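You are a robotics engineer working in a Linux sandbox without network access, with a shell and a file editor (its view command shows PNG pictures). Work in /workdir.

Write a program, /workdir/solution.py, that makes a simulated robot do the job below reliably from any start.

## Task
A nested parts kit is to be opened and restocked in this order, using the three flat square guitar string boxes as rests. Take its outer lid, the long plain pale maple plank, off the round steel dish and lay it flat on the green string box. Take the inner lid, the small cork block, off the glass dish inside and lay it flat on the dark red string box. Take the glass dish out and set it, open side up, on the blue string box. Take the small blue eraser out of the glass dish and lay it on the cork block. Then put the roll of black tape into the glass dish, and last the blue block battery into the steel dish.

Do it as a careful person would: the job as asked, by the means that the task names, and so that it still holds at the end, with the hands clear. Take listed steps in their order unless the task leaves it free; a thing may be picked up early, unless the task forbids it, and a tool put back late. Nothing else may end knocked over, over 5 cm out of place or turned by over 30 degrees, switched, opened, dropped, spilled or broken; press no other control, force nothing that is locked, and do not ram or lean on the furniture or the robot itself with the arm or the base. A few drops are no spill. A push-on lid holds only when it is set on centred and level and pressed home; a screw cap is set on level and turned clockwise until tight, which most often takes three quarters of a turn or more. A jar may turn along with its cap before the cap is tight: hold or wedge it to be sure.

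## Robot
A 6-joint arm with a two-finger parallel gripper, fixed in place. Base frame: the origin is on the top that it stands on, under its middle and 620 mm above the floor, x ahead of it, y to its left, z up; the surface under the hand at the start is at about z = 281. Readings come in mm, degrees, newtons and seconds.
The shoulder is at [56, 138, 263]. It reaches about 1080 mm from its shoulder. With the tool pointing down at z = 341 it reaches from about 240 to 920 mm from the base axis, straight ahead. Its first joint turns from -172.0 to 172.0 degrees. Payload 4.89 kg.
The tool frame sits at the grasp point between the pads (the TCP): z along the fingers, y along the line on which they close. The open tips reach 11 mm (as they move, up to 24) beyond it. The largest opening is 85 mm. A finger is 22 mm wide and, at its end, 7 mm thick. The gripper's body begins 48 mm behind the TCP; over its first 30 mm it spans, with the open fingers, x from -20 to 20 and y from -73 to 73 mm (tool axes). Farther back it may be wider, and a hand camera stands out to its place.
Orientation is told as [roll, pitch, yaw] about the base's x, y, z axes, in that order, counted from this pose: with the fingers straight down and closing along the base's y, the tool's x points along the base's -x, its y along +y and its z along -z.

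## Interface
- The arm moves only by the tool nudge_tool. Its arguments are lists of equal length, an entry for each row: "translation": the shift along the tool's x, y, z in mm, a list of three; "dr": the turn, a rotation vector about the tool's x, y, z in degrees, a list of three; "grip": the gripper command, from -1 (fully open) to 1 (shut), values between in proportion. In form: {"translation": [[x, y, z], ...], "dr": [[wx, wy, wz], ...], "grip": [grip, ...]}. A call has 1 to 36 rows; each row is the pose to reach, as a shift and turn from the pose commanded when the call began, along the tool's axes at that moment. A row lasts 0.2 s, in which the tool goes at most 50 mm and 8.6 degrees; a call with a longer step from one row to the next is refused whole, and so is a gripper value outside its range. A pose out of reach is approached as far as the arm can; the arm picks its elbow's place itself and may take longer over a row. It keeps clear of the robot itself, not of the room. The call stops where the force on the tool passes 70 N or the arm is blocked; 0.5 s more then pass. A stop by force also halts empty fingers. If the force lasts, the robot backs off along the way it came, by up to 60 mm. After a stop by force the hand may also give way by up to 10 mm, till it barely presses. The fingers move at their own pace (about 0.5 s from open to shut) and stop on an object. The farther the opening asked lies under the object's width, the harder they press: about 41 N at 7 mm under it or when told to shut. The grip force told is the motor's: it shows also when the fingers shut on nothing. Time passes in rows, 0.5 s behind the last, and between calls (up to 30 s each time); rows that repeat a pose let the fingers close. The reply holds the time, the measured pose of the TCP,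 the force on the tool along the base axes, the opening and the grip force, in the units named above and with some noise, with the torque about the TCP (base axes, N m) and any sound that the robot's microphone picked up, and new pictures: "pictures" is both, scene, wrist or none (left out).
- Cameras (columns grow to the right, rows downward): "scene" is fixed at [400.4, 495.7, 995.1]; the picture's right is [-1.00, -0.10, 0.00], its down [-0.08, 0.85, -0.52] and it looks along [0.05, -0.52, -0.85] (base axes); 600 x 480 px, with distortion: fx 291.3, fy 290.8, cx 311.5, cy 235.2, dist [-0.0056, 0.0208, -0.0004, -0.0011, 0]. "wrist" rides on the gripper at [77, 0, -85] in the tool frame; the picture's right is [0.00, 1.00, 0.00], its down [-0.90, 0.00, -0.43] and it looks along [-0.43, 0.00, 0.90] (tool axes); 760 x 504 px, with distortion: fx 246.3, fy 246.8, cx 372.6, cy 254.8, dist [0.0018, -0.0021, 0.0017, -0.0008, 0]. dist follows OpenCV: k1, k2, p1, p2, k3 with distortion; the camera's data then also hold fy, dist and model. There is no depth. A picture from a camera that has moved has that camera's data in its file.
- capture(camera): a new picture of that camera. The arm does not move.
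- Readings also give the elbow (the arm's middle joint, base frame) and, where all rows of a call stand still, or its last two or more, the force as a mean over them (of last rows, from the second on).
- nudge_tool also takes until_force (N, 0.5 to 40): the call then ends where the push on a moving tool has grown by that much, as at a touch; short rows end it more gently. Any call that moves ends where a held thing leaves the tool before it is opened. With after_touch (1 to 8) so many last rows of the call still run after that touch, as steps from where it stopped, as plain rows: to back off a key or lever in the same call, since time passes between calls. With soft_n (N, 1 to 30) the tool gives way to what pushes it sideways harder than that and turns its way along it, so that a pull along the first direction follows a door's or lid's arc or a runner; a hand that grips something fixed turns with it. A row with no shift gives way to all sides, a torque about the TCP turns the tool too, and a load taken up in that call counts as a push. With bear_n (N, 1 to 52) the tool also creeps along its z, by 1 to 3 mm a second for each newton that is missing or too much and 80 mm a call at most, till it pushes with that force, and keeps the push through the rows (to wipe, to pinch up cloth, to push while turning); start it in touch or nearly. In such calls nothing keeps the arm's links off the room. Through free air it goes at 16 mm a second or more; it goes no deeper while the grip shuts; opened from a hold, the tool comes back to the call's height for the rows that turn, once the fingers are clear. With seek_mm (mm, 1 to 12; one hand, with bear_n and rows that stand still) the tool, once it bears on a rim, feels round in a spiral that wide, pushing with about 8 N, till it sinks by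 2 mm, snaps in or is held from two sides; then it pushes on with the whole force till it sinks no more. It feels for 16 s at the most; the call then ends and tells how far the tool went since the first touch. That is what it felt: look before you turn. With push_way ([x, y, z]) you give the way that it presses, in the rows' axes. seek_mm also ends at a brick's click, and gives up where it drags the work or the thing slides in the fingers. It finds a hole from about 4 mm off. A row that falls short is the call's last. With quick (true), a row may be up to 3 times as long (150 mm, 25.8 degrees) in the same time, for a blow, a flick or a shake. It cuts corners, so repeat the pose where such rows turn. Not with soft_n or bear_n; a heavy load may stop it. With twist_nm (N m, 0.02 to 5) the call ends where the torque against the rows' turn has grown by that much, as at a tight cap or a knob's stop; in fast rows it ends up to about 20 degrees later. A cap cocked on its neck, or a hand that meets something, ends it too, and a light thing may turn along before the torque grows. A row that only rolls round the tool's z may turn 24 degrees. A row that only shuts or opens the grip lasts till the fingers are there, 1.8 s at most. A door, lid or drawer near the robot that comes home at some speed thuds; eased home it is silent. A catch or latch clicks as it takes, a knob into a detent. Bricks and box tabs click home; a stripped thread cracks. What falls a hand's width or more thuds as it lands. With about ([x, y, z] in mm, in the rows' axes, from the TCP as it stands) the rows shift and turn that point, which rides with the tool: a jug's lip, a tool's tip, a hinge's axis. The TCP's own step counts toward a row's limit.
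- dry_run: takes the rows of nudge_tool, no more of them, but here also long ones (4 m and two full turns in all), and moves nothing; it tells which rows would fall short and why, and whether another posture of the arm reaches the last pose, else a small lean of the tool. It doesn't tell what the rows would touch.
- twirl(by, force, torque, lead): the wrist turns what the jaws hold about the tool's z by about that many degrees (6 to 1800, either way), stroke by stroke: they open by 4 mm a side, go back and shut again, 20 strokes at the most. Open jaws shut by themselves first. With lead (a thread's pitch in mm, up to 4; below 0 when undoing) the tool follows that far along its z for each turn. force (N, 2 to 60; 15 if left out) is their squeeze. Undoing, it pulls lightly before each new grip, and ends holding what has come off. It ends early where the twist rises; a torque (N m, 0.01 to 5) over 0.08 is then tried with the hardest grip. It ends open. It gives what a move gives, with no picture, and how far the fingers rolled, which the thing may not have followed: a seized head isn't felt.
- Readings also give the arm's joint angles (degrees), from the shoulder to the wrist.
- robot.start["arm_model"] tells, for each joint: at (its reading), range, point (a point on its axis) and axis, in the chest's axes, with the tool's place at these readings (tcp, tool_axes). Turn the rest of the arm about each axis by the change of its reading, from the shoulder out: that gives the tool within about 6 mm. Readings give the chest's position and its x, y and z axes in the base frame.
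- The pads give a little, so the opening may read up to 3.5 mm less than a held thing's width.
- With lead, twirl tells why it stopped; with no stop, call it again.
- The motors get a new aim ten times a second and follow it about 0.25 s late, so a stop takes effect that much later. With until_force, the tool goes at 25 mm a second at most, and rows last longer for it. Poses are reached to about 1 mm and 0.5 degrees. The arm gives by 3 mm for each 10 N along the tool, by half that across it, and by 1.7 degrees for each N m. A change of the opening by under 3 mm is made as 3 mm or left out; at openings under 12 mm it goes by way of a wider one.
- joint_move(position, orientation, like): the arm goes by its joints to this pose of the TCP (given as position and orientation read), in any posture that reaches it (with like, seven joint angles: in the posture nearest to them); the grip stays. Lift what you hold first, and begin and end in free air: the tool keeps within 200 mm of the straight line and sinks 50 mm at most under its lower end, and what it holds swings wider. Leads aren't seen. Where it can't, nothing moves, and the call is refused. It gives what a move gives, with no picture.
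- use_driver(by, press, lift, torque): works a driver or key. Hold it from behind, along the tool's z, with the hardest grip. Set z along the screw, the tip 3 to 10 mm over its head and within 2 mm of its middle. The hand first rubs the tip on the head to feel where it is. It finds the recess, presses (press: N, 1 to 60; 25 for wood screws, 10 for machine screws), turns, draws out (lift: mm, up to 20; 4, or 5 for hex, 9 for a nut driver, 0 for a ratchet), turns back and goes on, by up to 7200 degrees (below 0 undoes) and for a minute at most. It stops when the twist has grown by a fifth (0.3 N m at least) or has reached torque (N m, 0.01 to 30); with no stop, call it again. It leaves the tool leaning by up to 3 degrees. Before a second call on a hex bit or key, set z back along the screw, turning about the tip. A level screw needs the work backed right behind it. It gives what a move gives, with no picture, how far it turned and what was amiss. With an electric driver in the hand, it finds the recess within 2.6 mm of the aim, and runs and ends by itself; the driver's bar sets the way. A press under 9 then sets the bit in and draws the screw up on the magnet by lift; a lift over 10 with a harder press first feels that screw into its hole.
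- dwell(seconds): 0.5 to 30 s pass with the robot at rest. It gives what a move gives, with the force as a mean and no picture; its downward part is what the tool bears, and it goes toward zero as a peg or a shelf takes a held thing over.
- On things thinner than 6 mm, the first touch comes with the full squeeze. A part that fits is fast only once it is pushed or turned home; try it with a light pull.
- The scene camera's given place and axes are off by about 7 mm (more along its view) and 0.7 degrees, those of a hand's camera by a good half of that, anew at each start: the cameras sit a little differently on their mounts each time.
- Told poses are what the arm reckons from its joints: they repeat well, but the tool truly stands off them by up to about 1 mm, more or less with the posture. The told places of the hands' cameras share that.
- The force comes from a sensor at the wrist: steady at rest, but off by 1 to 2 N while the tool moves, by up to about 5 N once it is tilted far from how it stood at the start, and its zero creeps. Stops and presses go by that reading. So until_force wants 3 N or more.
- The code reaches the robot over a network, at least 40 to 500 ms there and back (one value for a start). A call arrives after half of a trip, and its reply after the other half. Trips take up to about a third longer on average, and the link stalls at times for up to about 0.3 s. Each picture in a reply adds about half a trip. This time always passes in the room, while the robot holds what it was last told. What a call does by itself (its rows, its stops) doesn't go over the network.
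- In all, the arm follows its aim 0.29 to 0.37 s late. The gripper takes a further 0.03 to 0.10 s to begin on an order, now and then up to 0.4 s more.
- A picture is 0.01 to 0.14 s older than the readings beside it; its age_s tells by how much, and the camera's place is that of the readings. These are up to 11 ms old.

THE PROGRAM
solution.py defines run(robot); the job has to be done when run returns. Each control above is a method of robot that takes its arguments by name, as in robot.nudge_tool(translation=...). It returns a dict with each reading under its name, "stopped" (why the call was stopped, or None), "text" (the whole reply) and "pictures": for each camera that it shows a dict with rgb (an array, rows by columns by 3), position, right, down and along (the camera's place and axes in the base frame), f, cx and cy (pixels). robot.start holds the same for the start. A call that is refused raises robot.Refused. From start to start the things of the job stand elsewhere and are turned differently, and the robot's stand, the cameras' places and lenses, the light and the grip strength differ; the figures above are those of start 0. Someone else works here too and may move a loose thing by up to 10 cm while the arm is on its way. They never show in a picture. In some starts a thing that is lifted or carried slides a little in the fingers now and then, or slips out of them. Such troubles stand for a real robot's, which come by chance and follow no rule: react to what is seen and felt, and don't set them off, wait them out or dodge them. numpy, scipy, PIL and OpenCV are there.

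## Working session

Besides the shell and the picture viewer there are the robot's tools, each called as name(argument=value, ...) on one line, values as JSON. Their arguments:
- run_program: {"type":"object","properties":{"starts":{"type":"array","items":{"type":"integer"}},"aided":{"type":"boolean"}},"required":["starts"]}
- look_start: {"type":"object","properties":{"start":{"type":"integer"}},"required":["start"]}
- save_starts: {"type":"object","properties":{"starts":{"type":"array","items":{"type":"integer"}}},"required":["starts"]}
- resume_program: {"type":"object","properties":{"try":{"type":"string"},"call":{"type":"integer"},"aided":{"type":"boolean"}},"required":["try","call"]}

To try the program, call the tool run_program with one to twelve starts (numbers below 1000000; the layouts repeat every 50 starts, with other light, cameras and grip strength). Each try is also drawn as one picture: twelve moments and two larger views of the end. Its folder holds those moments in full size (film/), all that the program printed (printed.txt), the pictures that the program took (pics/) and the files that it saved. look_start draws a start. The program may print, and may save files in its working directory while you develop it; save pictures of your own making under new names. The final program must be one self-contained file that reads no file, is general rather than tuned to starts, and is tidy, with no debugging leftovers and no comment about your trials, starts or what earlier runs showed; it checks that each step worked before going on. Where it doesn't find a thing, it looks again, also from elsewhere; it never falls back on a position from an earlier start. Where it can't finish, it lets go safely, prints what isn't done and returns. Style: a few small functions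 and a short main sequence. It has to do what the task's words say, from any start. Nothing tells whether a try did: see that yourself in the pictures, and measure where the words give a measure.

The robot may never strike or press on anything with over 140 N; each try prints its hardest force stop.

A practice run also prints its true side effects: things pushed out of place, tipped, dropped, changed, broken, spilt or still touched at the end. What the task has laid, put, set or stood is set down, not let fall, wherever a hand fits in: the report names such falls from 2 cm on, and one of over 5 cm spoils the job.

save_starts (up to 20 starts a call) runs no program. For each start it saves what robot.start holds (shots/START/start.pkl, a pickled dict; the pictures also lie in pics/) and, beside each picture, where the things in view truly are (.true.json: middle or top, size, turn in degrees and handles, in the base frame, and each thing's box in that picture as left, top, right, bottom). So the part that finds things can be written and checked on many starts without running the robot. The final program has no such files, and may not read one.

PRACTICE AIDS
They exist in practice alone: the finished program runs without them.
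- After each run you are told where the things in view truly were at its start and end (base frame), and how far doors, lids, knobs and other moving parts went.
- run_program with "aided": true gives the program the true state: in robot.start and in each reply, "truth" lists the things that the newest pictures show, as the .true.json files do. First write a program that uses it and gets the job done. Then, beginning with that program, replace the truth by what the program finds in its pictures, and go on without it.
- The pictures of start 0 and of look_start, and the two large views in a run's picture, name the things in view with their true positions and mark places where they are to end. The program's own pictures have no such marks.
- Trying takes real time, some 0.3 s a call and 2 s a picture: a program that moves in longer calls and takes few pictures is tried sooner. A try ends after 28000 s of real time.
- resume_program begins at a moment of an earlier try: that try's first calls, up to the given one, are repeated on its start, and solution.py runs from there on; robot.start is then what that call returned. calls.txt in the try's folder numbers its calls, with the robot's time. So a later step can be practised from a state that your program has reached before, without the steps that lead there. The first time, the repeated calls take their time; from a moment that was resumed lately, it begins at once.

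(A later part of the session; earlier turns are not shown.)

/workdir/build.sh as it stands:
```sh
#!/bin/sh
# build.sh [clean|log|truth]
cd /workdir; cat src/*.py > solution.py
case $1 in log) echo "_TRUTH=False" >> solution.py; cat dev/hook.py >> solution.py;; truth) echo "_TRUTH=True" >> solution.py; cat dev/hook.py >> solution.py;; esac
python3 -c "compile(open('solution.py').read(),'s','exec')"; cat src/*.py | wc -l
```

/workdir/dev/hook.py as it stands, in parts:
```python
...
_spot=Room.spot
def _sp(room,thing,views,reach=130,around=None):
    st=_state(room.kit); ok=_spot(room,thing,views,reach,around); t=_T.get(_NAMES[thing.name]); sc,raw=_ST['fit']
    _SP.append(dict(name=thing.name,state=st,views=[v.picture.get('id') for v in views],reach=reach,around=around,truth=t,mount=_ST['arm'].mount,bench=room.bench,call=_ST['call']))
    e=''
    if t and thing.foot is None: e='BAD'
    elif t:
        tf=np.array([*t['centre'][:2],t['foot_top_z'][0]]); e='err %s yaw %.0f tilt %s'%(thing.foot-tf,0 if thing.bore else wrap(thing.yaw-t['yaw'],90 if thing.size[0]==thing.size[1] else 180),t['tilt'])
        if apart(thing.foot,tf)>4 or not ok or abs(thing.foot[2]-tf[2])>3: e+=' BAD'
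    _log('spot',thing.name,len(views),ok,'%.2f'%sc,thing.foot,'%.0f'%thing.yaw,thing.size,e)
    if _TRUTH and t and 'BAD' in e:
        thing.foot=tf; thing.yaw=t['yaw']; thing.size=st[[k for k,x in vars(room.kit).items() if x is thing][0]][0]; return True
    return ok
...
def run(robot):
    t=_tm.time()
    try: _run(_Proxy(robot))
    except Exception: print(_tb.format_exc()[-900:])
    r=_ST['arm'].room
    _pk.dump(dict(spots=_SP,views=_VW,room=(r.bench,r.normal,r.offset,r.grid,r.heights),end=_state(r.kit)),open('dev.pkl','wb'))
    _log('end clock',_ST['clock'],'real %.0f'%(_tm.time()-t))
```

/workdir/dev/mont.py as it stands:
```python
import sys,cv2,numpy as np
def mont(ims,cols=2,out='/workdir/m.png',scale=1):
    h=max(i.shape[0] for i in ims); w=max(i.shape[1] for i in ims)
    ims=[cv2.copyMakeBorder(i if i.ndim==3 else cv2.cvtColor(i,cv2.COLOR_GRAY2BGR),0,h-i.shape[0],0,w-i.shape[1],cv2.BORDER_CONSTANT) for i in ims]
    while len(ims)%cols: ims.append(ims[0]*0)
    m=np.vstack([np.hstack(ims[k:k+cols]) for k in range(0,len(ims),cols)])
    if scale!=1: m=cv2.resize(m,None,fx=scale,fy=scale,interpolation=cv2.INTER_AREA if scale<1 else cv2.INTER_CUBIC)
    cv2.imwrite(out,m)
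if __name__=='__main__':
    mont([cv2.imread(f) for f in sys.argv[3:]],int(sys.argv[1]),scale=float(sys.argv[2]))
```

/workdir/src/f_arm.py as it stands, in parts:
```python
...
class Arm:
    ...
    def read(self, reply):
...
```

run_program(starts=[29,31,34,35,2,15,50,51,83,20,9,77], aided=true)

```text
start 29: the program ran to its end; ended at 0 s after 1 calls; force stops 0; side effects: none; picture: runs/015_start29/film.png
truly, at the start (base frame, mm): maple blank middle [680.0, 200.0, 342.0], turned 180.0 degrees; green string box middle [649.0, -8.0, 286.0], turned -94.0 degrees; red string box middle [698.0, 375.0, 286.0], turned -85.0 degrees; glass dish middle [680.0, 200.0, 307.0], turned 180.0 degrees; blue string box middle [460.0, 234.0, 286.0], turned 1.0 degrees; black insulating tape middle [865.0, 3.0, 290.0], turned -14.0 degrees; block battery middle [1108.0, -14.0, 305.0], turned 51.0 degrees; steel parts dish middle [680.0, 200.0, 302.0], turned 180.0 degrees; kitchen scale tare button middle [305.0, 86.0, 300.0], slid to -0.0 (shut 0.0, open 2.0); kitchen scale middle [360.0, 0.0, 290.0], turned 180.0 degrees
truly, at the end (base frame, mm): maple blank middle [680.0, 200.0, 342.0], turned 180.0 degrees; green string box middle [649.0, -8.0, 286.0], turned -94.0 degrees; red string box middle [698.0, 375.0, 286.0], turned -85.0 degrees; glass dish middle [680.0, 200.0, 307.0], turned 180.0 degrees; blue string box middle [460.0, 234.0, 286.0], turned 1.0 degrees; black insulating tape middle [865.0, 3.0, 290.0], turned -14.0 degrees; block battery middle [1108.0, -14.0, 305.0], turned 51.0 degrees; steel parts dish middle [680.0, 200.0, 302.0], turned 180.0 degrees; kitchen scale tare button middle [305.0, 86.0, 300.0], slid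 to -0.0 (shut 0.0, open 2.0); kitchen scale middle [360.0, 0.0, 290.0], turned 180.0 degrees
truly, parts that move: kitchen scale tare button slides from 0 (shut) to 2 (open) mm: -0 at the start, -0 to -0 on the way, -0 at the end
Traceback (most recent call last):
  File "solution.py", line 1246, in run
    try: _run(_Proxy(robot))
         ~~~~^^^^^^^^^^^^^^^
  File "solution.py", line 1167, in run
    surveyed = insist(arm, survey, attempts=3)
  File "solution.py", line 1128, in insist
    if action(arm, *things):
       ~~~~~~^^^^^^^^^^^^^^
  File "solution.py", line 1230, in g
    try: r=f(*a,**k)
           ~^^^^^^^^
  File "solution.py", line 971, in survey
    kit, centre = room.kit, find_kit(arm)
                            ~~~~~~~~^^^^^
  File "solution.py", line 943, in find_kit
    if box.foot is not None or room.spot(box, [view], 650, middle, doubt=1.7)]
                               ~~~~~~~~~^^^^^^^^^^^^^^^^^^^^^^^^^^^^^^^^^^^^^
TypeError: _sp() got an unexpected keyword argument 'doubt'

start 31: the program ran to its end; ended at 0 s after 1 calls; force stops 0; side effects: none; picture: runs/015_start31/film.png
truly, at the start (base frame, mm): maple blank middle [680.0, 200.0, 342.0], turned 180.0 degrees; green string box middle [539.0, 72.0, 286.0], turned -86.0 degrees; red string box middle [721.0, 409.0, 286.0], turned -55.0 degrees; glass dish middle [680.0, 200.0, 307.0], turned 180.0 degrees; blue string box middle [488.0, 232.0, 286.0], turned -88.0 degrees; black insulating tape middle [886.0, 33.0, 290.0], turned -107.0 degrees; block battery middle [1101.0, -16.0, 305.0], turned 116.0 degrees; steel parts dish middle [680.0, 200.0, 302.0], turned 180.0 degrees; kitchen scale tare button middle [305.0, 86.0, 300.0], slid to -0.0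 (shut 0.0, open 2.0); kitchen scale middle [360.0, 0.0, 290.0], turned 180.0 degrees; lab beaker middle [515.0, -70.0, 329.0], turned 180.0 degrees
truly, at the end (base frame, mm): maple blank middle [680.0, 200.0, 342.0], turned 180.0 degrees; green string box middle [539.0, 72.0, 286.0], turned -86.0 degrees; red string box middle [721.0, 409.0, 286.0], turned -55.0 degrees; glass dish middle [680.0, 200.0, 307.0], turned 180.0 degrees; blue string box middle [488.0, 232.0, 286.0], turned -88.0 degrees; black insulating tape middle [886.0, 33.0, 290.0], turned -107.0 degrees; block battery middle [1101.0, -16.0, 305.0], turned 116.0 degrees; steel parts dish middle [680.0, 200.0, 302.0], turned 180.0 degrees; kitchen scale tare button middle [305.0, 86.0, 300.0], slid to -0.0 (shut 0.0, open 2.0); kitchen scale middle [360.0, 0.0, 290.0], turned 180.0 degrees; lab beaker middle [515.0, -70.0, 329.0], turned 180.0 degrees
truly, parts that move: kitchen scale tare button slides from 0 (shut) to 2 (open) mm: -0 at the start, -0 to -0 on the way, -0 at the end
Traceback (most recent call last):
  File "solution.py", line 1246, in run
    try: _run(_Proxy(robot))
         ~~~~^^^^^^^^^^^^^^^
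  File "solution.py", line 1167, in run
    surveyed = insist(arm, survey, attempts=3)
  File "solution.py", line 1128, in insist
    if action(arm, *things):
       ~~~~~~^^^^^^^^^^^^^^
  File "solution.py", line 1230, in g
    try: r=f(*a,**k)
           ~^^^^^^^^
  File "solution.py", line 971, in survey
    kit, centre = room.kit, find_kit(arm)
                            ~~~~~~~~^^^^^
  File "solution.py", line 943, in find_kit
    if box.foot is not None or room.spot(box, [view], 650, middle, doubt=1.7)]
                               ~~~~~~~~~^^^^^^^^^^^^^^^^^^^^^^^^^^^^^^^^^^^^^
TypeError: _sp() got an unexpected keyword argument 'doubt'

start 34: the program ran to its end; ended at 0 s after 1 calls; force stops 0; side effects: none; picture: runs/015_start34/film.png
truly, at the start (base frame, mm): maple blank middle [680.0, 200.0, 342.0], turned 180.0 degrees; green string box middle [519.0, 58.0, 286.0], turned 93.0 degrees; red string box middle [731.0, 402.0, 286.0], turned 164.0 degrees; glass dish middle [680.0, 200.0, 307.0], turned 180.0 degrees; blue string box middle [605.0, 341.0, 286.0], turned 2.0 degrees; black insulating tape middle [943.0, 34.0, 290.0], turned -172.0 degrees; block battery middle [1098.0, 198.0, 305.0], turned -143.0 degrees; steel parts dish middle [680.0, 200.0, 302.0], turned 180.0 degrees; kitchen scale tare button middle [305.0, 86.0, 300.0], slid to -0.0 (shut 0.0, open 2.0); kitchen scale middle [360.0, 0.0, 290.0], turned 180.0 degrees
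truly, at the end (base frame, mm): maple blank middle [680.0, 200.0, 342.0], turned 180.0 degrees; green string box middle [519.0, 58.0, 286.0], turned 93.0 degrees; red string box middle [731.0, 402.0, 286.0], turned 164.0 degrees; glass dish middle [680.0, 200.0, 307.0], turned 180.0 degrees; blue string box middle [605.0, 341.0, 286.0], turned 2.0 degrees; black insulating tape middle [943.0, 34.0, 290.0], turned -172.0 degrees; block battery middle [1098.0, 198.0, 305.0], turned -143.0 degrees; steel parts dish middle [680.0, 200.0, 302.0], turned 180.0 degrees; kitchen scale tare button middle [305.0, 86.0, 300.0], slid to -0.0 (shut 0.0, open 2.0); kitchen scale middle [360.0, 0.0, 290.0], turned 180.0 degrees
truly, parts that move: kitchen scale tare button slides from 0 (shut) to 2 (open) mm: -0 at the start, -0 to -0 on the way, -0 at the end
Traceback (most recent call last):
  File "solution.py", line 1246, in run
    try: _run(_Proxy(robot))
         ~~~~^^^^^^^^^^^^^^^
  File "solution.py", line 1167, in run
    surveyed = insist(arm, survey, attempts=3)
  File "solution.py", line 1128, in insist
    if action(arm, *things):
       ~~~~~~^^^^^^^^^^^^^^
  File "solution.py", line 1230, in g
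    try: r=f(*a,**k)
           ~^^^^^^^^
  File "solution.py", line 971, in survey
    kit, centre = room.kit, find_kit(arm)
                            ~~~~~~~~^^^^^
  File "solution.py", line 943, in find_kit
    if box.foot is not None or room.spot(box, [view], 650, middle, doubt=1.7)]
                               ~~~~~~~~~^^^^^^^^^^^^^^^^^^^^^^^^^^^^^^^^^^^^^
TypeError: _sp() got an unexpected keyword argument 'doubt'

start 35: the program ran to its end; ended at 0 s after 1 calls; force stops 0; side effects: none; picture: runs/015_start35/film.png
truly, at the start (base frame, mm): maple blank middle [680.0, 150.0, 342.0], turned 180.0 degrees; green string box middle [737.0, -41.0, 286.0], turned 159.0 degrees; red string box middle [504.0, 359.0, 286.0], turned 179.0 degrees; glass dish middle [680.0, 150.0, 307.0], turned 180.0 degrees; blue string box middle [471.0, 150.0, 286.0], turned 31.0 degrees; black insulating tape middle [864.0, 78.0, 290.0], turned -17.0 degrees; block battery middle [1100.0, 159.0, 305.0], turned -98.0 degrees; steel parts dish middle [680.0, 150.0, 302.0], turned 180.0 degrees; lab beaker middle [515.0, -120.0, 329.0], turned 180.0 degrees; kitchen scale middle [360.0, -50.0, 290.0], turned 180.0 degrees; kitchen scale tare button middle [305.0, 36.0, 300.0], slid to -0.0 (shut 0.0, open 2.0)
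truly, at the end (base frame, mm): maple blank middle [680.0, 150.0, 342.0], turned 180.0 degrees; green string box middle [737.0, -41.0, 286.0], turned 159.0 degrees; red string box middle [504.0, 359.0, 286.0], turned 179.0 degrees; glass dish middle [680.0, 150.0, 307.0], turned 180.0 degrees; blue string box middle [471.0, 150.0, 286.0], turned 31.0 degrees; black insulating tape middle [864.0, 78.0, 290.0], turned -17.0 degrees; block battery middle [1100.0, 159.0, 305.0], turned -98.0 degrees; steel parts dish middle [680.0, 150.0, 302.0], turned 180.0 degrees; lab beaker middle [515.0, -120.0, 329.0], turned 180.0 degrees; kitchen scale middle [360.0, -50.0, 290.0], turned 180.0 degrees; kitchen scale tare button middle [305.0, 36.0, 300.0], slid to -0.0 (shut 0.0, open 2.0)
truly, parts that move: kitchen scale tare button slides from 0 (shut) to 2 (open) mm: -0 at the start, -0 to -0 on the way, -0 at the end
Traceback (most recent call last):
  File "solution.py", line 1246, in run
    try: _run(_Proxy(robot))
         ~~~~^^^^^^^^^^^^^^^
  File "solution.py", line 1167, in run
    surveyed = insist(arm, survey, attempts=3)
  File "solution.py", line 1128, in insist
    if action(arm, *things):
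       ~~~~~~^^^^^^^^^^^^^^
  File "solution.py", line 1230, in g
    try: r=f(*a,**k)
           ~^^^^^^^^
  File "solution.py", line 971, in survey
    kit, centre = room.kit, find_kit(arm)
                            ~~~~~~~~^^^^^
  File "solution.py", line 943, in find_kit
    if box.foot is not None or room.spot(box, [view], 650, middle, doubt=1.7)]
                               ~~~~~~~~~^^^^^^^^^^^^^^^^^^^^^^^^^^^^^^^^^^^^^
TypeError: _sp() got an unexpected keyword argument 'doubt'

start 2: the program ran to its end; ended at 0 s after 1 calls; force stops 0; side effects: none; picture: runs/015_start2/film.png
truly, at the start (base frame, mm): maple blank middle [680.0, 200.0, 342.0], turned 180.0 degrees; green string box middle [744.0, -61.0, 286.0], turned 163.0 degrees; red string box middle [718.0, 381.0, 286.0], turned 116.0 degrees; glass dish middle [680.0, 200.0, 307.0], turned 180.0 degrees; blue string box middle [371.0, 373.0, 286.0], turned -10.0 degrees; black insulating tape middle [788.0, 67.0, 290.0], turned -31.0 degrees; block battery middle [1002.0, 36.0, 305.0], turned 179.0 degrees; steel parts dish middle [680.0, 200.0, 302.0], turned 180.0 degrees; lab beaker middle [515.0, -70.0, 329.0], turned 180.0 degrees; kitchen scale middle [360.0, 0.0, 290.0], turned 180.0 degrees; kitchen scale tare button middle [305.0, 86.0, 300.0], slid to -0.0 (shut 0.0, open 2.0)
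truly, at the end (base frame, mm): maple blank middle [680.0, 200.0, 342.0], turned 180.0 degrees; green string box middle [744.0, -61.0, 286.0], turned 163.0 degrees; red string box middle [718.0, 381.0, 286.0], turned 116.0 degrees; glass dish middle [680.0, 200.0, 307.0], turned 180.0 degrees; blue string box middle [371.0, 373.0, 286.0], turned -10.0 degrees; black insulating tape middle [788.0, 67.0, 290.0], turned -31.0 degrees; block battery middle [1002.0, 36.0, 305.0], turned 179.0 degrees; steel parts dish middle [680.0, 200.0, 302.0], turned 180.0 degrees; lab beaker middle [515.0, -70.0, 329.0], turned 180.0 degrees; kitchen scale middle [360.0, 0.0, 290.0], turned 180.0 degrees; kitchen scale tare button middle [305.0, 86.0, 300.0], slid to -0.0 (shut 0.0, open 2.0)
truly, parts that move: kitchen scale tare button slides from 0 (shut) to 2 (open) mm: -0 at the start, -0 to -0 on the way, -0 at the end
Traceback (most recent call last):
  File "solution.py", line 1246, in run
    try: _run(_Proxy(robot))
         ~~~~^^^^^^^^^^^^^^^
  File "solution.py", line 1167, in run
    surveyed = insist(arm, survey, attempts=3)
  File "solution.py", line 1128, in insist
    if action(arm, *things):
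       ~~~~~~^^^^^^^^^^^^^^
  File "solution.py", line 1230, in g
    try: r=f(*a,**k)
           ~^^^^^^^^
  File "solution.py", line 971, in survey
    kit, centre = room.kit, find_kit(arm)
                            ~~~~~~~~^^^^^
  File "solution.py", line 943, in find_kit
    if box.foot is not None or room.spot(box, [view], 650, middle, doubt=1.7)]
                               ~~~~~~~~~^^^^^^^^^^^^^^^^^^^^^^^^^^^^^^^^^^^^^
TypeError: _sp() got an unexpected keyword argument 'doubt'

start 15: the program ran to its end; ended at 0 s after 1 calls; force stops 0; side effects: none; picture: runs/015_start15/film.png
truly, at the start (base frame, mm): maple blank middle [680.0, 200.0, 342.0], turned 180.0 degrees; green string box middle [909.0, -38.0, 286.0], turned 3.0 degrees; red string box middle [668.0, 362.0, 286.0], turned 155.0 degrees; glass dish middle [680.0, 200.0, 307.0], turned 180.0 degrees; blue string box middle [527.0, 213.0, 286.0], turned -25.0 degrees; black insulating tape middle [807.0, 80.0, 290.0], turned -109.0 degrees; block battery middle [960.0, 142.0, 305.0], turned -100.0 degrees; steel parts dish middle [680.0, 200.0, 302.0], turned 180.0 degrees; kitchen scale tare button middle [305.0, 86.0, 300.0], slid to -0.0 (shut 0.0, open 2.0); kitchen scale middle [360.0, 0.0, 290.0], turned 180.0 degrees; lab beaker middle [515.0, -70.0, 329.0], turned 180.0 degrees
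truly, at the end (base frame, mm): maple blank middle [680.0, 200.0, 342.0], turned 180.0 degrees; green string box middle [909.0, -38.0, 286.0], turned 3.0 degrees; red string box middle [668.0, 362.0, 286.0], turned 155.0 degrees; glass dish middle [680.0, 200.0, 307.0], turned 180.0 degrees; blue string box middle [527.0, 213.0, 286.0], turned -25.0 degrees; black insulating tape middle [807.0, 80.0, 290.0], turned -109.0 degrees; block battery middle [960.0, 142.0, 305.0], turned -100.0 degrees; steel parts dish middle [680.0, 200.0, 302.0], turned 180.0 degrees; kitchen scale tare button middle [305.0, 86.0, 300.0], slid to -0.0 (shut 0.0, open 2.0); kitchen scale middle [360.0, 0.0, 290.0], turned 180.0 degrees; lab beaker middle [515.0, -70.0, 329.0], turned 180.0 degrees
truly, parts that move: kitchen scale tare button slides from 0 (shut) to 2 (open) mm: -0 at the start, -0 to -0 on the way, -0 at the end
Traceback (most recent call last):
  File "solution.py", line 1246, in run
    try: _run(_Proxy(robot))
         ~~~~^^^^^^^^^^^^^^^
  File "solution.py", line 1167, in run
    surveyed = insist(arm, survey, attempts=3)
  File "solution.py", line 1128, in insist
    if action(arm, *things):
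       ~~~~~~^^^^^^^^^^^^^^
  File "solution.py", line 1230, in g
    try: r=f(*a,**k)
           ~^^^^^^^^
  File "solution.py", line 971, in survey
    kit, centre = room.kit, find_kit(arm)
                            ~~~~~~~~^^^^^
  File "solution.py", line 943, in find_kit
    if box.foot is not None or room.spot(box, [view], 650, middle, doubt=1.7)]
                               ~~~~~~~~~^^^^^^^^^^^^^^^^^^^^^^^^^^^^^^^^^^^^^
TypeError: _sp() got an unexpected keyword argument 'doubt'

start 50: the program ran to its end; ended at 0 s after 1 calls; force stops 0; side effects: none; picture: runs/015_start50/film.png
truly, at the start (base frame, mm): maple blank middle [680.0, 200.0, 342.0], turned 180.0 degrees; green string box middle [630.0, -80.0, 286.0], turned -71.0 degrees; red string box middle [679.0, 380.0, 286.0], turned 57.0 degrees; glass dish middle [680.0, 200.0, 307.0], turned 180.0 degrees; blue string box middle [516.0, 406.0, 286.0], turned -61.0 degrees; black insulating tape middle [743.0, 39.0, 290.0], turned -18.0 degrees; block battery middle [946.0, 12.0, 305.0], turned 71.0 degrees; steel parts dish middle [680.0, 200.0, 302.0], turned 180.0 degrees; lab beaker middle [515.0, -70.0, 329.0], turned 180.0 degrees; kitchen scale middle [360.0, 0.0, 290.0], turned 180.0 degrees; kitchen scale tare button middle [305.0, 86.0, 300.0], slid to -0.0 (shut 0.0, open 2.0)
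truly, at the end (base frame, mm): maple blank middle [680.0, 200.0, 342.0], turned 180.0 degrees; green string box middle [630.0, -80.0, 286.0], turned -71.0 degrees; red string box middle [679.0, 380.0, 286.0], turned 57.0 degrees; glass dish middle [680.0, 200.0, 307.0], turned 180.0 degrees; blue string box middle [516.0, 406.0, 286.0], turned -61.0 degrees; black insulating tape middle [743.0, 39.0, 290.0], turned -18.0 degrees; block battery middle [946.0, 12.0, 305.0], turned 71.0 degrees; steel parts dish middle [680.0, 200.0, 302.0], turned 180.0 degrees; lab beaker middle [515.0, -70.0, 329.0], turned 180.0 degrees; kitchen scale middle [360.0, 0.0, 290.0], turned 180.0 degrees; kitchen scale tare button middle [305.0, 86.0, 300.0], slid to -0.0 (shut 0.0, open 2.0)
truly, parts that move: kitchen scale tare button slides from 0 (shut) to 2 (open) mm: -0 at the start, -0 to -0 on the way, -0 at the end
Traceback (most recent call last):
  File "solution.py", line 1246, in run
    try: _run(_Proxy(robot))
         ~~~~^^^^^^^^^^^^^^^
  File "solution.py", line 1167, in run
    surveyed = insist(arm, survey, attempts=3)
  File "solution.py", line 1128, in insist
    if action(arm, *things):
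       ~~~~~~^^^^^^^^^^^^^^
  File "solution.py", line 1230, in g
    try: r=f(*a,**k)
           ~^^^^^^^^
  File "solution.py", line 971, in survey
    kit, centre = room.kit, find_kit(arm)
                            ~~~~~~~~^^^^^
  File "solution.py", line 943, in find_kit
    if box.foot is not None or room.spot(box, [view], 650, middle, doubt=1.7)]
                               ~~~~~~~~~^^^^^^^^^^^^^^^^^^^^^^^^^^^^^^^^^^^^^
TypeError: _sp() got an unexpected keyword argument 'doubt'

start 51: the program ran to its end; ended at 0 s after 1 calls; force stops 0; side effects: none; picture: runs/015_start51/film.png
truly, at the start (base frame, mm): maple blank middle [680.0, 200.0, 342.0], turned 180.0 degrees; green string box middle [670.0, -92.0, 286.0], turned 87.0 degrees; red string box middle [729.0, 389.0, 286.0], turned -103.0 degrees; glass dish middle [680.0, 200.0, 307.0], turned 180.0 degrees; blue string box middle [478.0, 260.0, 286.0], turned -131.0 degrees; black insulating tape middle [792.0, -47.0, 290.0], turned 78.0 degrees; block battery middle [962.0, -33.0, 305.0], turned 35.0 degrees; steel parts dish middle [680.0, 200.0, 302.0], turned 180.0 degrees; lab beaker middle [515.0, -70.0, 329.0], turned 180.0 degrees; kitchen scale middle [360.0, 0.0, 290.0], turned 180.0 degrees; kitchen scale tare button middle [305.0, 86.0, 300.0], slid to -0.0 (shut 0.0, open 2.0)
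truly, at the end (base frame, mm): maple blank middle [680.0, 200.0, 342.0], turned 180.0 degrees; green string box middle [670.0, -92.0, 286.0], turned 87.0 degrees; red string box middle [729.0, 389.0, 286.0], turned -103.0 degrees; glass dish middle [680.0, 200.0, 307.0], turned 180.0 degrees; blue string box middle [478.0, 260.0, 286.0], turned -131.0 degrees; black insulating tape middle [792.0, -47.0, 290.0], turned 78.0 degrees; block battery middle [962.0, -33.0, 305.0], turned 35.0 degrees; steel parts dish middle [680.0, 200.0, 302.0], turned 180.0 degrees; lab beaker middle [515.0, -70.0, 329.0], turned 180.0 degrees; kitchen scale middle [360.0, 0.0, 290.0], turned 180.0 degrees; kitchen scale tare button middle [305.0, 86.0, 300.0], slid to -0.0 (shut 0.0, open 2.0)
truly, parts that move: kitchen scale tare button slides from 0 (shut) to 2 (open) mm: -0 at the start, -0 to -0 on the way, -0 at the end
Traceback (most recent call last):
  File "solution.py", line 1246, in run
    try: _run(_Proxy(robot))
         ~~~~^^^^^^^^^^^^^^^
  File "solution.py", line 1167, in run
    surveyed = insist(arm, survey, attempts=3)
  File "solution.py", line 1128, in insist
    if action(arm, *things):
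       ~~~~~~^^^^^^^^^^^^^^
  File "solution.py", line 1230, in g
    try: r=f(*a,**k)
           ~^^^^^^^^
  File "solution.py", line 971, in survey
    kit, centre = room.kit, find_kit(arm)
                            ~~~~~~~~^^^^^
  File "solution.py", line 943, in find_kit
    if box.foot is not None or room.spot(box, [view], 650, middle, doubt=1.7)]
                               ~~~~~~~~~^^^^^^^^^^^^^^^^^^^^^^^^^^^^^^^^^^^^^
TypeError: _sp() got an unexpected keyword argument 'doubt'

start 83: the program ran to its end; ended at 0 s after 1 calls; force stops 0; side effects: none; picture: runs/015_start83/film.png
truly, at the start (base frame, mm): maple blank middle [680.0, 200.0, 342.0], turned 180.0 degrees; green string box middle [874.0, -62.0, 286.0], turned -57.0 degrees; red string box middle [666.0, 353.0, 286.0], turned -107.0 degrees; glass dish middle [680.0, 200.0, 307.0], turned 180.0 degrees; blue string box middle [518.0, 228.0, 286.0], turned 126.0 degrees; black insulating tape middle [862.0, 119.0, 290.0], turned 82.0 degrees; block battery middle [1001.0, -8.0, 305.0], turned -177.0 degrees; steel parts dish middle [680.0, 200.0, 302.0], turned 180.0 degrees; lab beaker middle [515.0, -70.0, 329.0], turned 180.0 degrees; kitchen scale middle [360.0, 0.0, 290.0], turned 180.0 degrees; kitchen scale tare button middle [305.0, 86.0, 300.0], slid to -0.0 (shut 0.0, open 2.0)
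truly, at the end (base frame, mm): maple blank middle [680.0, 200.0, 342.0], turned 180.0 degrees; green string box middle [874.0, -62.0, 286.0], turned -57.0 degrees; red string box middle [666.0, 353.0, 286.0], turned -107.0 degrees; glass dish middle [680.0, 200.0, 307.0], turned 180.0 degrees; blue string box middle [518.0, 228.0, 286.0], turned 126.0 degrees; black insulating tape middle [862.0, 119.0, 290.0], turned 82.0 degrees; block battery middle [1001.0, -8.0, 305.0], turned -177.0 degrees; steel parts dish middle [680.0, 200.0, 302.0], turned 180.0 degrees; lab beaker middle [515.0, -70.0, 329.0], turned 180.0 degrees; kitchen scale middle [360.0, 0.0, 290.0], turned 180.0 degrees; kitchen scale tare button middle [305.0, 86.0, 300.0], slid to -0.0 (shut 0.0, open 2.0)
truly, parts that move: kitchen scale tare button slides from 0 (shut) to 2 (open) mm: -0 at the start, -0 to -0 on the way, -0 at the end
Traceback (most recent call last):
  File "solution.py", line 1246, in run
    try: _run(_Proxy(robot))
         ~~~~^^^^^^^^^^^^^^^
  File "solution.py", line 1167, in run
    surveyed = insist(arm, survey, attempts=3)
  File "solution.py", line 1128, in insist
    if action(arm, *things):
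       ~~~~~~^^^^^^^^^^^^^^
  File "solution.py", line 1230, in g
    try: r=f(*a,**k)
           ~^^^^^^^^
  File "solution.py", line 971, in survey
    kit, centre = room.kit, find_kit(arm)
                            ~~~~~~~~^^^^^
  File "solution.py", line 943, in find_kit
    if box.foot is not None or room.spot(box, [view], 650, middle, doubt=1.7)]
                               ~~~~~~~~~^^^^^^^^^^^^^^^^^^^^^^^^^^^^^^^^^^^^^
TypeError: _sp() got an unexpected keyword argument 'doubt'

start 20: the program ran to its end; ended at 0 s after 1 calls; force stops 0; side effects: none; picture: runs/015_start20/film.png
truly, at the start (base frame, mm): maple blank middle [250.0, -680.0, 342.0], turned 90.0 degrees; green string box middle [-8.0, -805.0, 286.0], turned -97.0 degrees; red string box middle [418.0, -718.0, 286.0], turned 34.0 degrees; glass dish middle [250.0, -680.0, 307.0], turned 90.0 degrees; blue string box middle [243.0, -492.0, 286.0], turned -120.0 degrees; black insulating tape middle [196.0, -809.0, 290.0], turned -101.0 degrees; block battery middle [91.0, -931.0, 305.0], turned 151.0 degrees; steel parts dish middle [250.0, -680.0, 302.0], turned 90.0 degrees
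truly, at the end (base frame, mm): maple blank middle [250.0, -680.0, 342.0], turned 90.0 degrees; green string box middle [-8.0, -805.0, 286.0], turned -97.0 degrees; red string box middle [418.0, -718.0, 286.0], turned 34.0 degrees; glass dish middle [250.0, -680.0, 307.0], turned 90.0 degrees; blue string box middle [243.0, -492.0, 286.0], turned -120.0 degrees; black insulating tape middle [196.0, -809.0, 290.0], turned -101.0 degrees; block battery middle [91.0, -931.0, 305.0], turned 151.0 degrees; steel parts dish middle [250.0, -680.0, 302.0], turned 90.0 degrees
Traceback (most recent call last):
  File "solution.py", line 1246, in run
    try: _run(_Proxy(robot))
         ~~~~^^^^^^^^^^^^^^^
  File "solution.py", line 1167, in run
    surveyed = insist(arm, survey, attempts=3)
  File "solution.py", line 1128, in insist
    if action(arm, *things):
       ~~~~~~^^^^^^^^^^^^^^
  File "solution.py", line 1230, in g
    try: r=f(*a,**k)
           ~^^^^^^^^
  File "solution.py", line 971, in survey
    kit, centre = room.kit, find_kit(arm)
                            ~~~~~~~~^^^^^
  File "solution.py", line 943, in find_kit
    if box.foot is not None or room.spot(box, [view], 650, middle, doubt=1.7)]
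                               ~~~~~~~~~^^^^^^^^^^^^^^^^^^^^^^^^^^^^^^^^^^^^^
TypeError: _sp() got an unexpected keyword argument 'doubt'

start 9: the program ran to its end; ended at 1 s after 1 calls; force stops 0; side effects: none; picture: runs/015_start9/film.png
truly, at the start (base frame, mm): maple blank middle [680.0, 200.0, 342.0], turned 180.0 degrees; green string box middle [744.0, -13.0, 286.0], turned -66.0 degrees; red string box middle [679.0, 383.0, 286.0], turned -116.0 degrees; glass dish middle [680.0, 200.0, 307.0], turned 180.0 degrees; blue string box middle [477.0, 290.0, 286.0], turned 24.0 degrees; black insulating tape middle [917.0, 16.0, 290.0], turned -75.0 degrees; block battery middle [931.0, 176.0, 305.0], turned -129.0 degrees; steel parts dish middle [680.0, 200.0, 302.0], turned 180.0 degrees; kitchen scale tare button middle [305.0, 86.0, 300.0], slid to -0.0 (shut 0.0, open 2.0); kitchen scale middle [360.0, 0.0, 290.0], turned 180.0 degrees; lab beaker middle [515.0, -70.0, 329.0], turned 180.0 degrees
truly, at the end (base frame, mm): maple blank middle [680.0, 200.0, 342.0], turned 180.0 degrees; green string box middle [744.0, -13.0, 286.0], turned -66.0 degrees; red string box middle [679.0, 383.0, 286.0], turned -116.0 degrees; glass dish middle [680.0, 200.0, 307.0], turned 180.0 degrees; blue string box middle [477.0, 290.0, 286.0], turned 24.0 degrees; black insulating tape middle [917.0, 16.0, 290.0], turned -75.0 degrees; block battery middle [931.0, 176.0, 305.0], turned -129.0 degrees; steel parts dish middle [680.0, 200.0, 302.0], turned 180.0 degrees; kitchen scale tare button middle [305.0, 86.0, 300.0], slid to -0.0 (shut 0.0, open 2.0); kitchen scale middle [360.0, 0.0, 290.0], turned 180.0 degrees; lab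 beaker middle [515.0, -70.0, 329.0], turned 180.0 degrees
truly, parts that move: kitchen scale tare button slides from 0 (shut) to 2 (open) mm: -0 at the start, -0 to -0 on the way, -0 at the end
Traceback (most recent call last):
  File "solution.py", line 1246, in run
    try: _run(_Proxy(robot))
         ~~~~^^^^^^^^^^^^^^^
  File "solution.py", line 1167, in run
    surveyed = insist(arm, survey, attempts=3)
  File "solution.py", line 1128, in insist
    if action(arm, *things):
       ~~~~~~^^^^^^^^^^^^^^
  File "solution.py", line 1230, in g
    try: r=f(*a,**k)
           ~^^^^^^^^
  File "solution.py", line 971, in survey
    kit, centre = room.kit, find_kit(arm)
                            ~~~~~~~~^^^^^
  File "solution.py", line 943, in find_kit
    if box.foot is not None or room.spot(box, [view], 650, middle, doubt=1.7)]
                               ~~~~~~~~~^^^^^^^^^^^^^^^^^^^^^^^^^^^^^^^^^^^^^
TypeError: _sp() got an unexpected keyword argument 'doubt'

start 77: the program ran to its end; ended at 0 s after 1 calls; force stops 0; side effects: none; picture: runs/015_start77/film.png
truly, at the start (base frame, mm): maple blank middle [680.0, 200.0, 342.0], turned 180.0 degrees; green string box middle [717.0, -31.0, 286.0], turned -115.0 degrees; red string box middle [726.0, 390.0, 286.0], turned 47.0 degrees; glass dish middle [680.0, 200.0, 307.0], turned 180.0 degrees; blue string box middle [545.0, 407.0, 286.0], turned -92.0 degrees; black insulating tape middle [845.0, -20.0, 290.0], turned 86.0 degrees; block battery middle [1078.0, 214.0, 305.0], turned 62.0 degrees; steel parts dish middle [680.0, 200.0, 302.0], turned 180.0 degrees; lab beaker middle [515.0, -70.0, 329.0], turned 180.0 degrees; kitchen scale middle [360.0, 0.0, 290.0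], turned 180.0 degrees; kitchen scale tare button middle [305.0, 86.0, 300.0], slid to -0.0 (shut 0.0, open 2.0)
truly, at the end (base frame, mm): maple blank middle [680.0, 200.0, 342.0], turned 180.0 degrees; green string box middle [717.0, -31.0, 286.0], turned -115.0 degrees; red string box middle [726.0, 390.0, 286.0], turned 47.0 degrees; glass dish middle [680.0, 200.0, 307.0], turned 180.0 degrees; blue string box middle [545.0, 407.0, 286.0], turned -92.0 degrees; black insulating tape middle [845.0, -20.0, 290.0], turned 86.0 degrees; block battery middle [1078.0, 214.0, 305.0], turned 62.0 degrees; steel parts dish middle [680.0, 200.0, 302.0], turned 180.0 degrees; lab beaker middle [515.0, -70.0, 329.0], turned 180.0 degrees; kitchen scale middle [360.0, 0.0, 290.0], turned 180.0 degrees; kitchen scale tare button middle [305.0, 86.0, 300.0], slid to -0.0 (shut 0.0, open 2.0)
truly, parts that move: kitchen scale tare button slides from 0 (shut) to 2 (open) mm: -0 at the start, -0 to -0 on the way, -0 at the end
Traceback (most recent call last):
  File "solution.py", line 1246, in run
    try: _run(_Proxy(robot))
         ~~~~^^^^^^^^^^^^^^^
  File "solution.py", line 1167, in run
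    surveyed = insist(arm, survey, attempts=3)
  File "solution.py", line 1128, in insist
    if action(arm, *things):
       ~~~~~~^^^^^^^^^^^^^^
  File "solution.py", line 1230, in g
    try: r=f(*a,**k)
           ~^^^^^^^^
  File "solution.py", line 971, in survey
    kit, centre = room.kit, find_kit(arm)
                            ~~~~~~~~^^^^^
  File "solution.py", line 943, in find_kit
    if box.foot is not None or room.spot(box, [view], 650, middle, doubt=1.7)]
                               ~~~~~~~~~^^^^^^^^^^^^^^^^^^^^^^^^^^^^^^^^^^^^^
TypeError: _sp() got an unexpected keyword argument 'doubt'
```

```bash
cd /workdir && rm -rf runs/015_*/dev.pkl && sed -i 's/def _sp(room,thing,views,reach=130,around=None):/def _sp(room,thing,views,reach=130,around=None,**kw):/; s/ok=_spot(room,thing,views,reach,around)/ok=_spot(room,thing,views,reach,around,**kw)/; s/format_exc()\[-900:\]/format_exc()[-400:]/' dev/hook.py && ./build.sh log && (python3 -m pyflakes --version || echo nopyflakes) 2>&1 | tail -1; cat > dev/lint.py <<'E'
import ast,glob,builtins,symtable,re
src=''.join(open(f).read() for f in sorted(glob.glob('/workdir/src/*.py')))
top=symtable.symtable(src,'s','exec'); G={s.get_name() for s in top.get_symbols() if s.is_assigned() or s.is_imported()}
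def walk(t):
    for s in t.get_symbols():
        if s.is_global() and s.get_name() not in G and not hasattr(builtins,s.get_name()): print('undefined',t.get_name(),s.get_name())
    for c in t.get_children(): walk(c)
walk(top)
tree=ast.parse(src)
for n in ast.walk(tree):
    if isinstance(n,ast.FunctionDef):
        if len(re.findall(r'\b%s\b'%n.name,src))<2 and n.name[0]!='_' and n.name!='run': print('unused',n.name)
        st={x.id for x in ast.walk(n) if isinstance(x,ast.Name) and isinstance(x.ctx,ast.Store)}|{a.arg for a in n.args.args}; ld={x.id for x in ast.walk(n) if isinstance(x,ast.Name) and isinstance(x.ctx,ast.Load)}
        if not n.name.startswith('is_') and st-ld-{'_','self'}: print('unused local',n.name,st-ld)
for g in G:
    if len(re.findall(r'\b%s\b'%g,src))<2 and g!='run': print('unused',g)
for i,l in enumerate(src.split('\n')):
    if len(l)>100: print('long',i+1,len(l),l.strip()[:50])
E
python3 dev/lint.py
```

```text
1175
nopyflakes
undefined top self
unused wrap
unused wrap
long 129 101 return ramp(blue - 0.1 * light, 0.25, 0.42) * ramp
long 186 101 under = x * heading(np.arange(0, 360, 7.5)) if sel
long 653 101 self.axes = Rotation.from_euler("xyz", reply["orie
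long 800 106 twists = span(180, 10) if thing.bore else span(np.
long 829 101 gap = np.minimum(room.gap(points + (1 - min(3, tar
long 895 103 return [arm.look_from(centre + turn(facing * UP) @
long 1144 101 if target.foot is None or (apart(thing.foot, targe
```

run_program(starts=[29,51], aided=true)

```text
start 29: the program ran to its end; ended at 481 s after 231 calls; force stops 0; side effects: none; picture: runs/016_start29/film.png
truly, at the start (base frame, mm): maple blank middle [680.0, 200.0, 342.0], turned 180.0 degrees; green string box middle [649.0, -8.0, 286.0], turned -94.0 degrees; red string box middle [698.0, 375.0, 286.0], turned -85.0 degrees; glass dish middle [680.0, 200.0, 307.0], turned 180.0 degrees; blue string box middle [460.0, 234.0, 286.0], turned 1.0 degrees; black insulating tape middle [865.0, 3.0, 290.0], turned -14.0 degrees; block battery middle [1108.0, -14.0, 305.0], turned 51.0 degrees; steel parts dish middle [680.0, 200.0, 302.0], turned 180.0 degrees; kitchen scale tare button middle [305.0, 86.0, 300.0], slid to -0.0 (shut 0.0, open 2.0); kitchen scale middle [360.0, 0.0, 290.0], turned 180.0 degrees
truly, at the end (base frame, mm): maple blank middle [650.0, -5.0, 301.0], turned 168.0 degrees; green string box middle [649.0, -8.0, 285.0], turned -94.0 degrees; cork sanding block middle [698.0, 375.0, 296.0], turned -165.0 degrees; red string box middle [698.0, 375.0, 286.0], turned -85.0 degrees; glass dish middle [462.0, 232.0, 302.0], turned -134.0 degrees; blue string box middle [460.0, 234.0, 286.0], turned 1.0 degrees; blue fret eraser middle [698.0, 374.0, 304.0], turned -134.0 degrees; black insulating tape middle [459.0, 236.0, 303.0], turned 46.0 degrees; block battery middle [674.0, 196.0, 319.0], turned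 -22.0 degrees; steel parts dish middle [680.0, 200.0, 302.0], turned 180.0 degrees; kitchen scale tare button middle [305.0, 86.0, 300.0], slid to -0.0 (shut 0.0, open 2.0); kitchen scale middle [360.0, 0.0, 290.0], turned 180.0 degrees; lab beaker middle [515.0, -70.0, 329.0], turned 180.0 degrees
truly, parts that move: kitchen scale tare button slides from 0 (shut) to 2 (open) mm: -0 at the start, -0 to -0 on the way, -0 at the end; white jig wire turns from -8 (shut) to 22 (open) degrees: 12 at the start, 12 to 12 on the way, 12 at the end; red pliers handle turns from 0 (shut) to 32 (open) degrees: -0 at the start, -0 to -0 on the way, -0 at the end

start 51: the program ran to its end; ended at 159 s after 80 calls; force stops 0; side effects: none; picture: runs/016_start51/film.png
truly, at the start (base frame, mm): maple blank middle [680.0, 200.0, 342.0], turned 180.0 degrees; green string box middle [670.0, -92.0, 286.0], turned 87.0 degrees; red string box middle [729.0, 389.0, 286.0], turned -103.0 degrees; glass dish middle [680.0, 200.0, 307.0], turned 180.0 degrees; blue string box middle [478.0, 260.0, 286.0], turned -131.0 degrees; black insulating tape middle [792.0, -47.0, 290.0], turned 78.0 degrees; block battery middle [962.0, -33.0, 305.0], turned 35.0 degrees; steel parts dish middle [680.0, 200.0, 302.0], turned 180.0 degrees; lab beaker middle [515.0, -70.0, 329.0], turned 180.0 degrees; kitchen scale middle [360.0, 0.0, 290.0], turned 180.0 degrees; kitchen scale tare button middle [305.0, 86.0, 300.0], slid to -0.0 (shut 0.0, open 2.0)
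truly, at the end (base frame, mm): maple blank middle [680.0, 200.0, 342.0], turned 180.0 degrees; green string box middle [670.0, -92.0, 286.0], turned 87.0 degrees; red string box middle [729.0, 389.0, 286.0], turned -103.0 degrees; glass dish middle [680.0, 200.0, 307.0], turned 180.0 degrees; blue string box middle [478.0, 260.0, 286.0], turned -131.0 degrees; black insulating tape middle [792.0, -47.0, 290.0], turned 78.0 degrees; block battery middle [962.0, -33.0, 305.0], turned 35.0 degrees; steel parts dish middle [680.0, 200.0, 302.0], turned 180.0 degrees; yellow polishing cloth middle [907.0, 297.0, 283.0], its own corners [[967.0, 387.0, 282.0], [815.0, 357.0, 283.0], [853.0, 209.0, 284.0], [999.0, 237.0, 283.0]], 97% lying open; lab beaker middle [515.0, -70.0, 329.0], turned 180.0 degrees; spare control knob middle [920.0, 100.0, 288.0], turned 180.0 degrees; spare control knob middle [960.0, 88.0, 288.0], turned 180.0 degrees; kitchen scale tare button middle [305.0, 86.0, 300.0], slid to -0.0 (shut 0.0, open 2.0); kitchen scale middle [360.0, 0.0, 290.0], turned 180.0 degrees
truly, parts that move: kitchen scale tare button slides from 0 (shut) to 2 (open) mm: -0 at the start, -0 to -0 on the way, -0 at the end; red pliers handle turns from 0 (shut) to 32 (open) degrees: -0 at the start, -0 to -0 on the way, -0 at the end; white jig wire turns from -8 (shut) to 22 (open) degrees: 12 at the start, 12 to 12 on the way, 12 at the end
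Setback: the arm cannot get there.
Setback: the steel dish was not found.
Setback: the maple plank was not found.
Not done: the maple plank was not seen to rest on the green box.
Not done: the cork block was not seen to rest on the red box.
Not done: the glass dish was not seen to rest on the blue box.
Not done: the eraser was not seen to rest on the cork block.
Not done: the tape was not seen to rest on the glass dish.
Not done: the battery was not seen to rest on the steel dish.
```

```bash
cd /workdir && grep -v nudge runs/016_start51/dev.txt | cut -c1-170; echo; grep -B2 -A8 "plan_move battery" runs/016_start29/dev.txt | cut -c1-190; tail -17 runs/016_start29/dev.txt | cut -c1-130; python3 dev/mont.py 3 0.6 $(ls runs/016_start51/v0*.png | head -9)
```

```text
[1] spot green box 1 True 0.69 [ 681.4 -108.6  281. ] -3 (100, 100, 9) err [ 11.4 -16.6   0. ] yaw 0 tilt 0 BAD
[1] spot red box 1 True 0.90 [733.6 385.  281. ] 77 (100, 100, 9) err [ 4.6 -4.   0. ] yaw -0 tilt 0 BAD
[13] calibrate [-5.   5.1 -6.5  1.3  1.1 -0.1] (1.3s)
[13] spot maple plank 6 True 0.42 [681.6 195.2 331. ] -0 (300, 70, 22) err [ 1.6 -4.8  0. ] yaw -0 tilt 0 BAD
[18] feel_bench 280.81624999999997 (11.0s)
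[18] calibrate [-7.8  3.4 -4.2  1.1  1.4  0.1] (1.5s)
[18] find_back_board -11.5 152.0 (1.9s)
[18] find_bench_end 159.96207606503185 (0.0s)
[18] survey SETBACK the arm cannot get there
[19] spot green box 1 True 0.69 [ 681.4 -108.6  281. ] -3 (100, 100, 9) err [ 11.4 -16.6   0. ] yaw 0 tilt 0 BAD
[19] spot red box 1 True 0.90 [733.4 385.  281. ] 76 (100, 100, 9) err [ 4.4 -4.   0. ] yaw -1 tilt 0 BAD
[31] calibrate [-4.6  5.2 -5.3  1.3  1.  -0. ] (1.2s)
[31] spot maple plank 6 True 0.40 [670.7 195.1 331. ] -1 (300, 70, 22) err [-9.3 -4.9  0. ] yaw -1 tilt 0 BAD
[36] feel_bench 280.715 (11.4s)
[36] calibrate [-7.5  3.8 -4.3  1.1  1.4 -0. ] (1.2s)
[36] find_back_board -83.0 150.0 (1.7s)
[36] find_bench_end 248.55276909847933 (0.0s)
[64] calibrate [-7.7  6.9 -1.4  1.5  1.5 -0.2] (5.4s)
[64] spot maple plank 20 False 0.33 [670.7 195.1 330.7] -1 (300, 70, 22) err [-9.3 -4.9 -0.3] yaw -1 tilt 0 BAD
[64] spot steel dish 20 False 0.20 None 0 (148, 148, 42) BAD
[64] survey SETBACK the steel dish was not found
[65] spot green box 1 False 0.27 None 0 (100, 100, 9) BAD
[65] spot red box 1 True 0.91 [733.3 385.  281. ] 76 (100, 100, 9) err [ 4.3 -4.   0. ] yaw -1 tilt 0 BAD
[67] spot green box 1 True 0.57 [664.7 -75.9 281. ] -2 (100, 100, 9) err [-5.3 16.1  0. ] yaw 1 tilt 0 BAD
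[79] calibrate [-5.3  5.1 -5.   1.4  1.1 -0.1] (1.3s)
[79] spot maple plank 6 False 0.37 None 0 (300, 70, 22) BAD
[79] survey SETBACK the maple plank was not found
[80] end clock 159.1 real 211

[185] work_at tape True (8.8s)
[190] spot battery 2 True 0.88 [1109.3  -16.   280.9] 235 (26, 17, 45) err [ 1.3 -2.  -0.1] yaw 4 tilt 0
[190] plan_move battery>steel dish []: 132 [1083.5  -14.2  324.2] lean 55 spin -160  | 135 [680.9 222.3 339.2] lean 54 spin -48 -> [678.9 198.2 294.9] 175 (0.2s)
[193] spot battery 1 True 0.78 [1109.6  -15.7  280.9] 45 (26, 17, 45) err [ 1.6 -1.7 -0.1] yaw -6 tilt 0
[194]    nudge 3  [1012.2, 6.8, 376.9] [-20.2, 52.4, 138.8] F [3.6, -3.5, 1.6] w 48.4  
[195]    nudge 3  [1046.9, -3.6, 350.8] [-20.2, 52.4, 138.8] F [3.1, -2.8, 2.4] w 48.4  
[196]    nudge 13 4 [1084.3, -14.3, 323.3] [-20.2, 52.4, 138.8] F [4.1, -3.5, 3.8] w 48.4  
[197]    nudge 3  [1084.1, -14.7, 324.2] [-19.5, 52.3, 139.4] F [4.3, -3.4, 4.4] w 28.3  
[198] pick done (32.7s)
[200] spot steel dish 1 True 0.95 [678.1 198.2 280.9] 0 (148, 148, 42) err [-1.9 -1.8 -0.1] yaw 0 tilt 0
[202]    nudge 17 4 [682.1, 221.6, 338.7] [0.1, 54.2, 80.2] F [0.1, -1.2, 1.8] w 27.6 stopped in row 12: the force on the tool changed by as much as was asked; the commanded pose now lies on
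[210] work_at battery True (11.7s)
[214] spot maple plank 2 True 0.72 [650.7  -5.8 289.9] 167 (300, 70, 22) err [ 0.7 -0.8 -0.1] yaw -1 tilt 0
[214] spot green box 2 True 0.85 [648.9  -8.3 280.9] 86 (100, 100, 9) err [-0.1 -0.3 -0.1] yaw 0 tilt 0
[214] work_at maple plank True (11.7s)
[218] spot cork block 2 True 1.09 [697.5 374.  289.9] 15 (80, 50, 12) err [-0.5 -1.  -0.1] yaw 0 tilt 0
[218] spot red box 2 True 1.25 [697.8 374.2 280.9] 5 (100, 100, 9) err [-0.2 -0.8 -0.1] yaw 0 tilt 0
[218] work_at cork block True (12.8s)
[222] spot glass dish 2 True 0.39 [460.9 231.7 289.9] 0 (84, 84, 24) err [-1.1 -0.3 -0.1] yaw 0 tilt 0
[222] spot blue box 2 True 1.13 [459.5 233.6 280.9] 1 (100, 100, 9) err [-0.5 -0.4 -0.1] yaw 0 tilt 0
[222] work_at glass dish True (12.0s)
[226] spot eraser 2 True 1.36 [697.3 373.7 301.9] 46 (36, 9, 4) err [-0.7 -0.3 -0.1] yaw -0 tilt 0
[226] spot cork block 2 True 1.18 [697.8 374.3 289.9] 15 (80, 50, 12) err [-0.2 -0.7 -0.1] yaw -0 tilt 0
[226] work_at eraser True (10.4s)
[230] spot tape 2 True 0.52 [458.8 236.1 293.9] 45 (50, 50, 17) err [-0.2  0.1 -0.1] yaw 0 tilt 0
[230] spot glass dish 2 True 0.38 [461.2 231.7 289.9] 0 (84, 84, 24) err [-0.8 -0.3 -0.1] yaw 0 tilt 0
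[230] work_at tape True (14.1s)
[231] end clock 480.9 real 789
```

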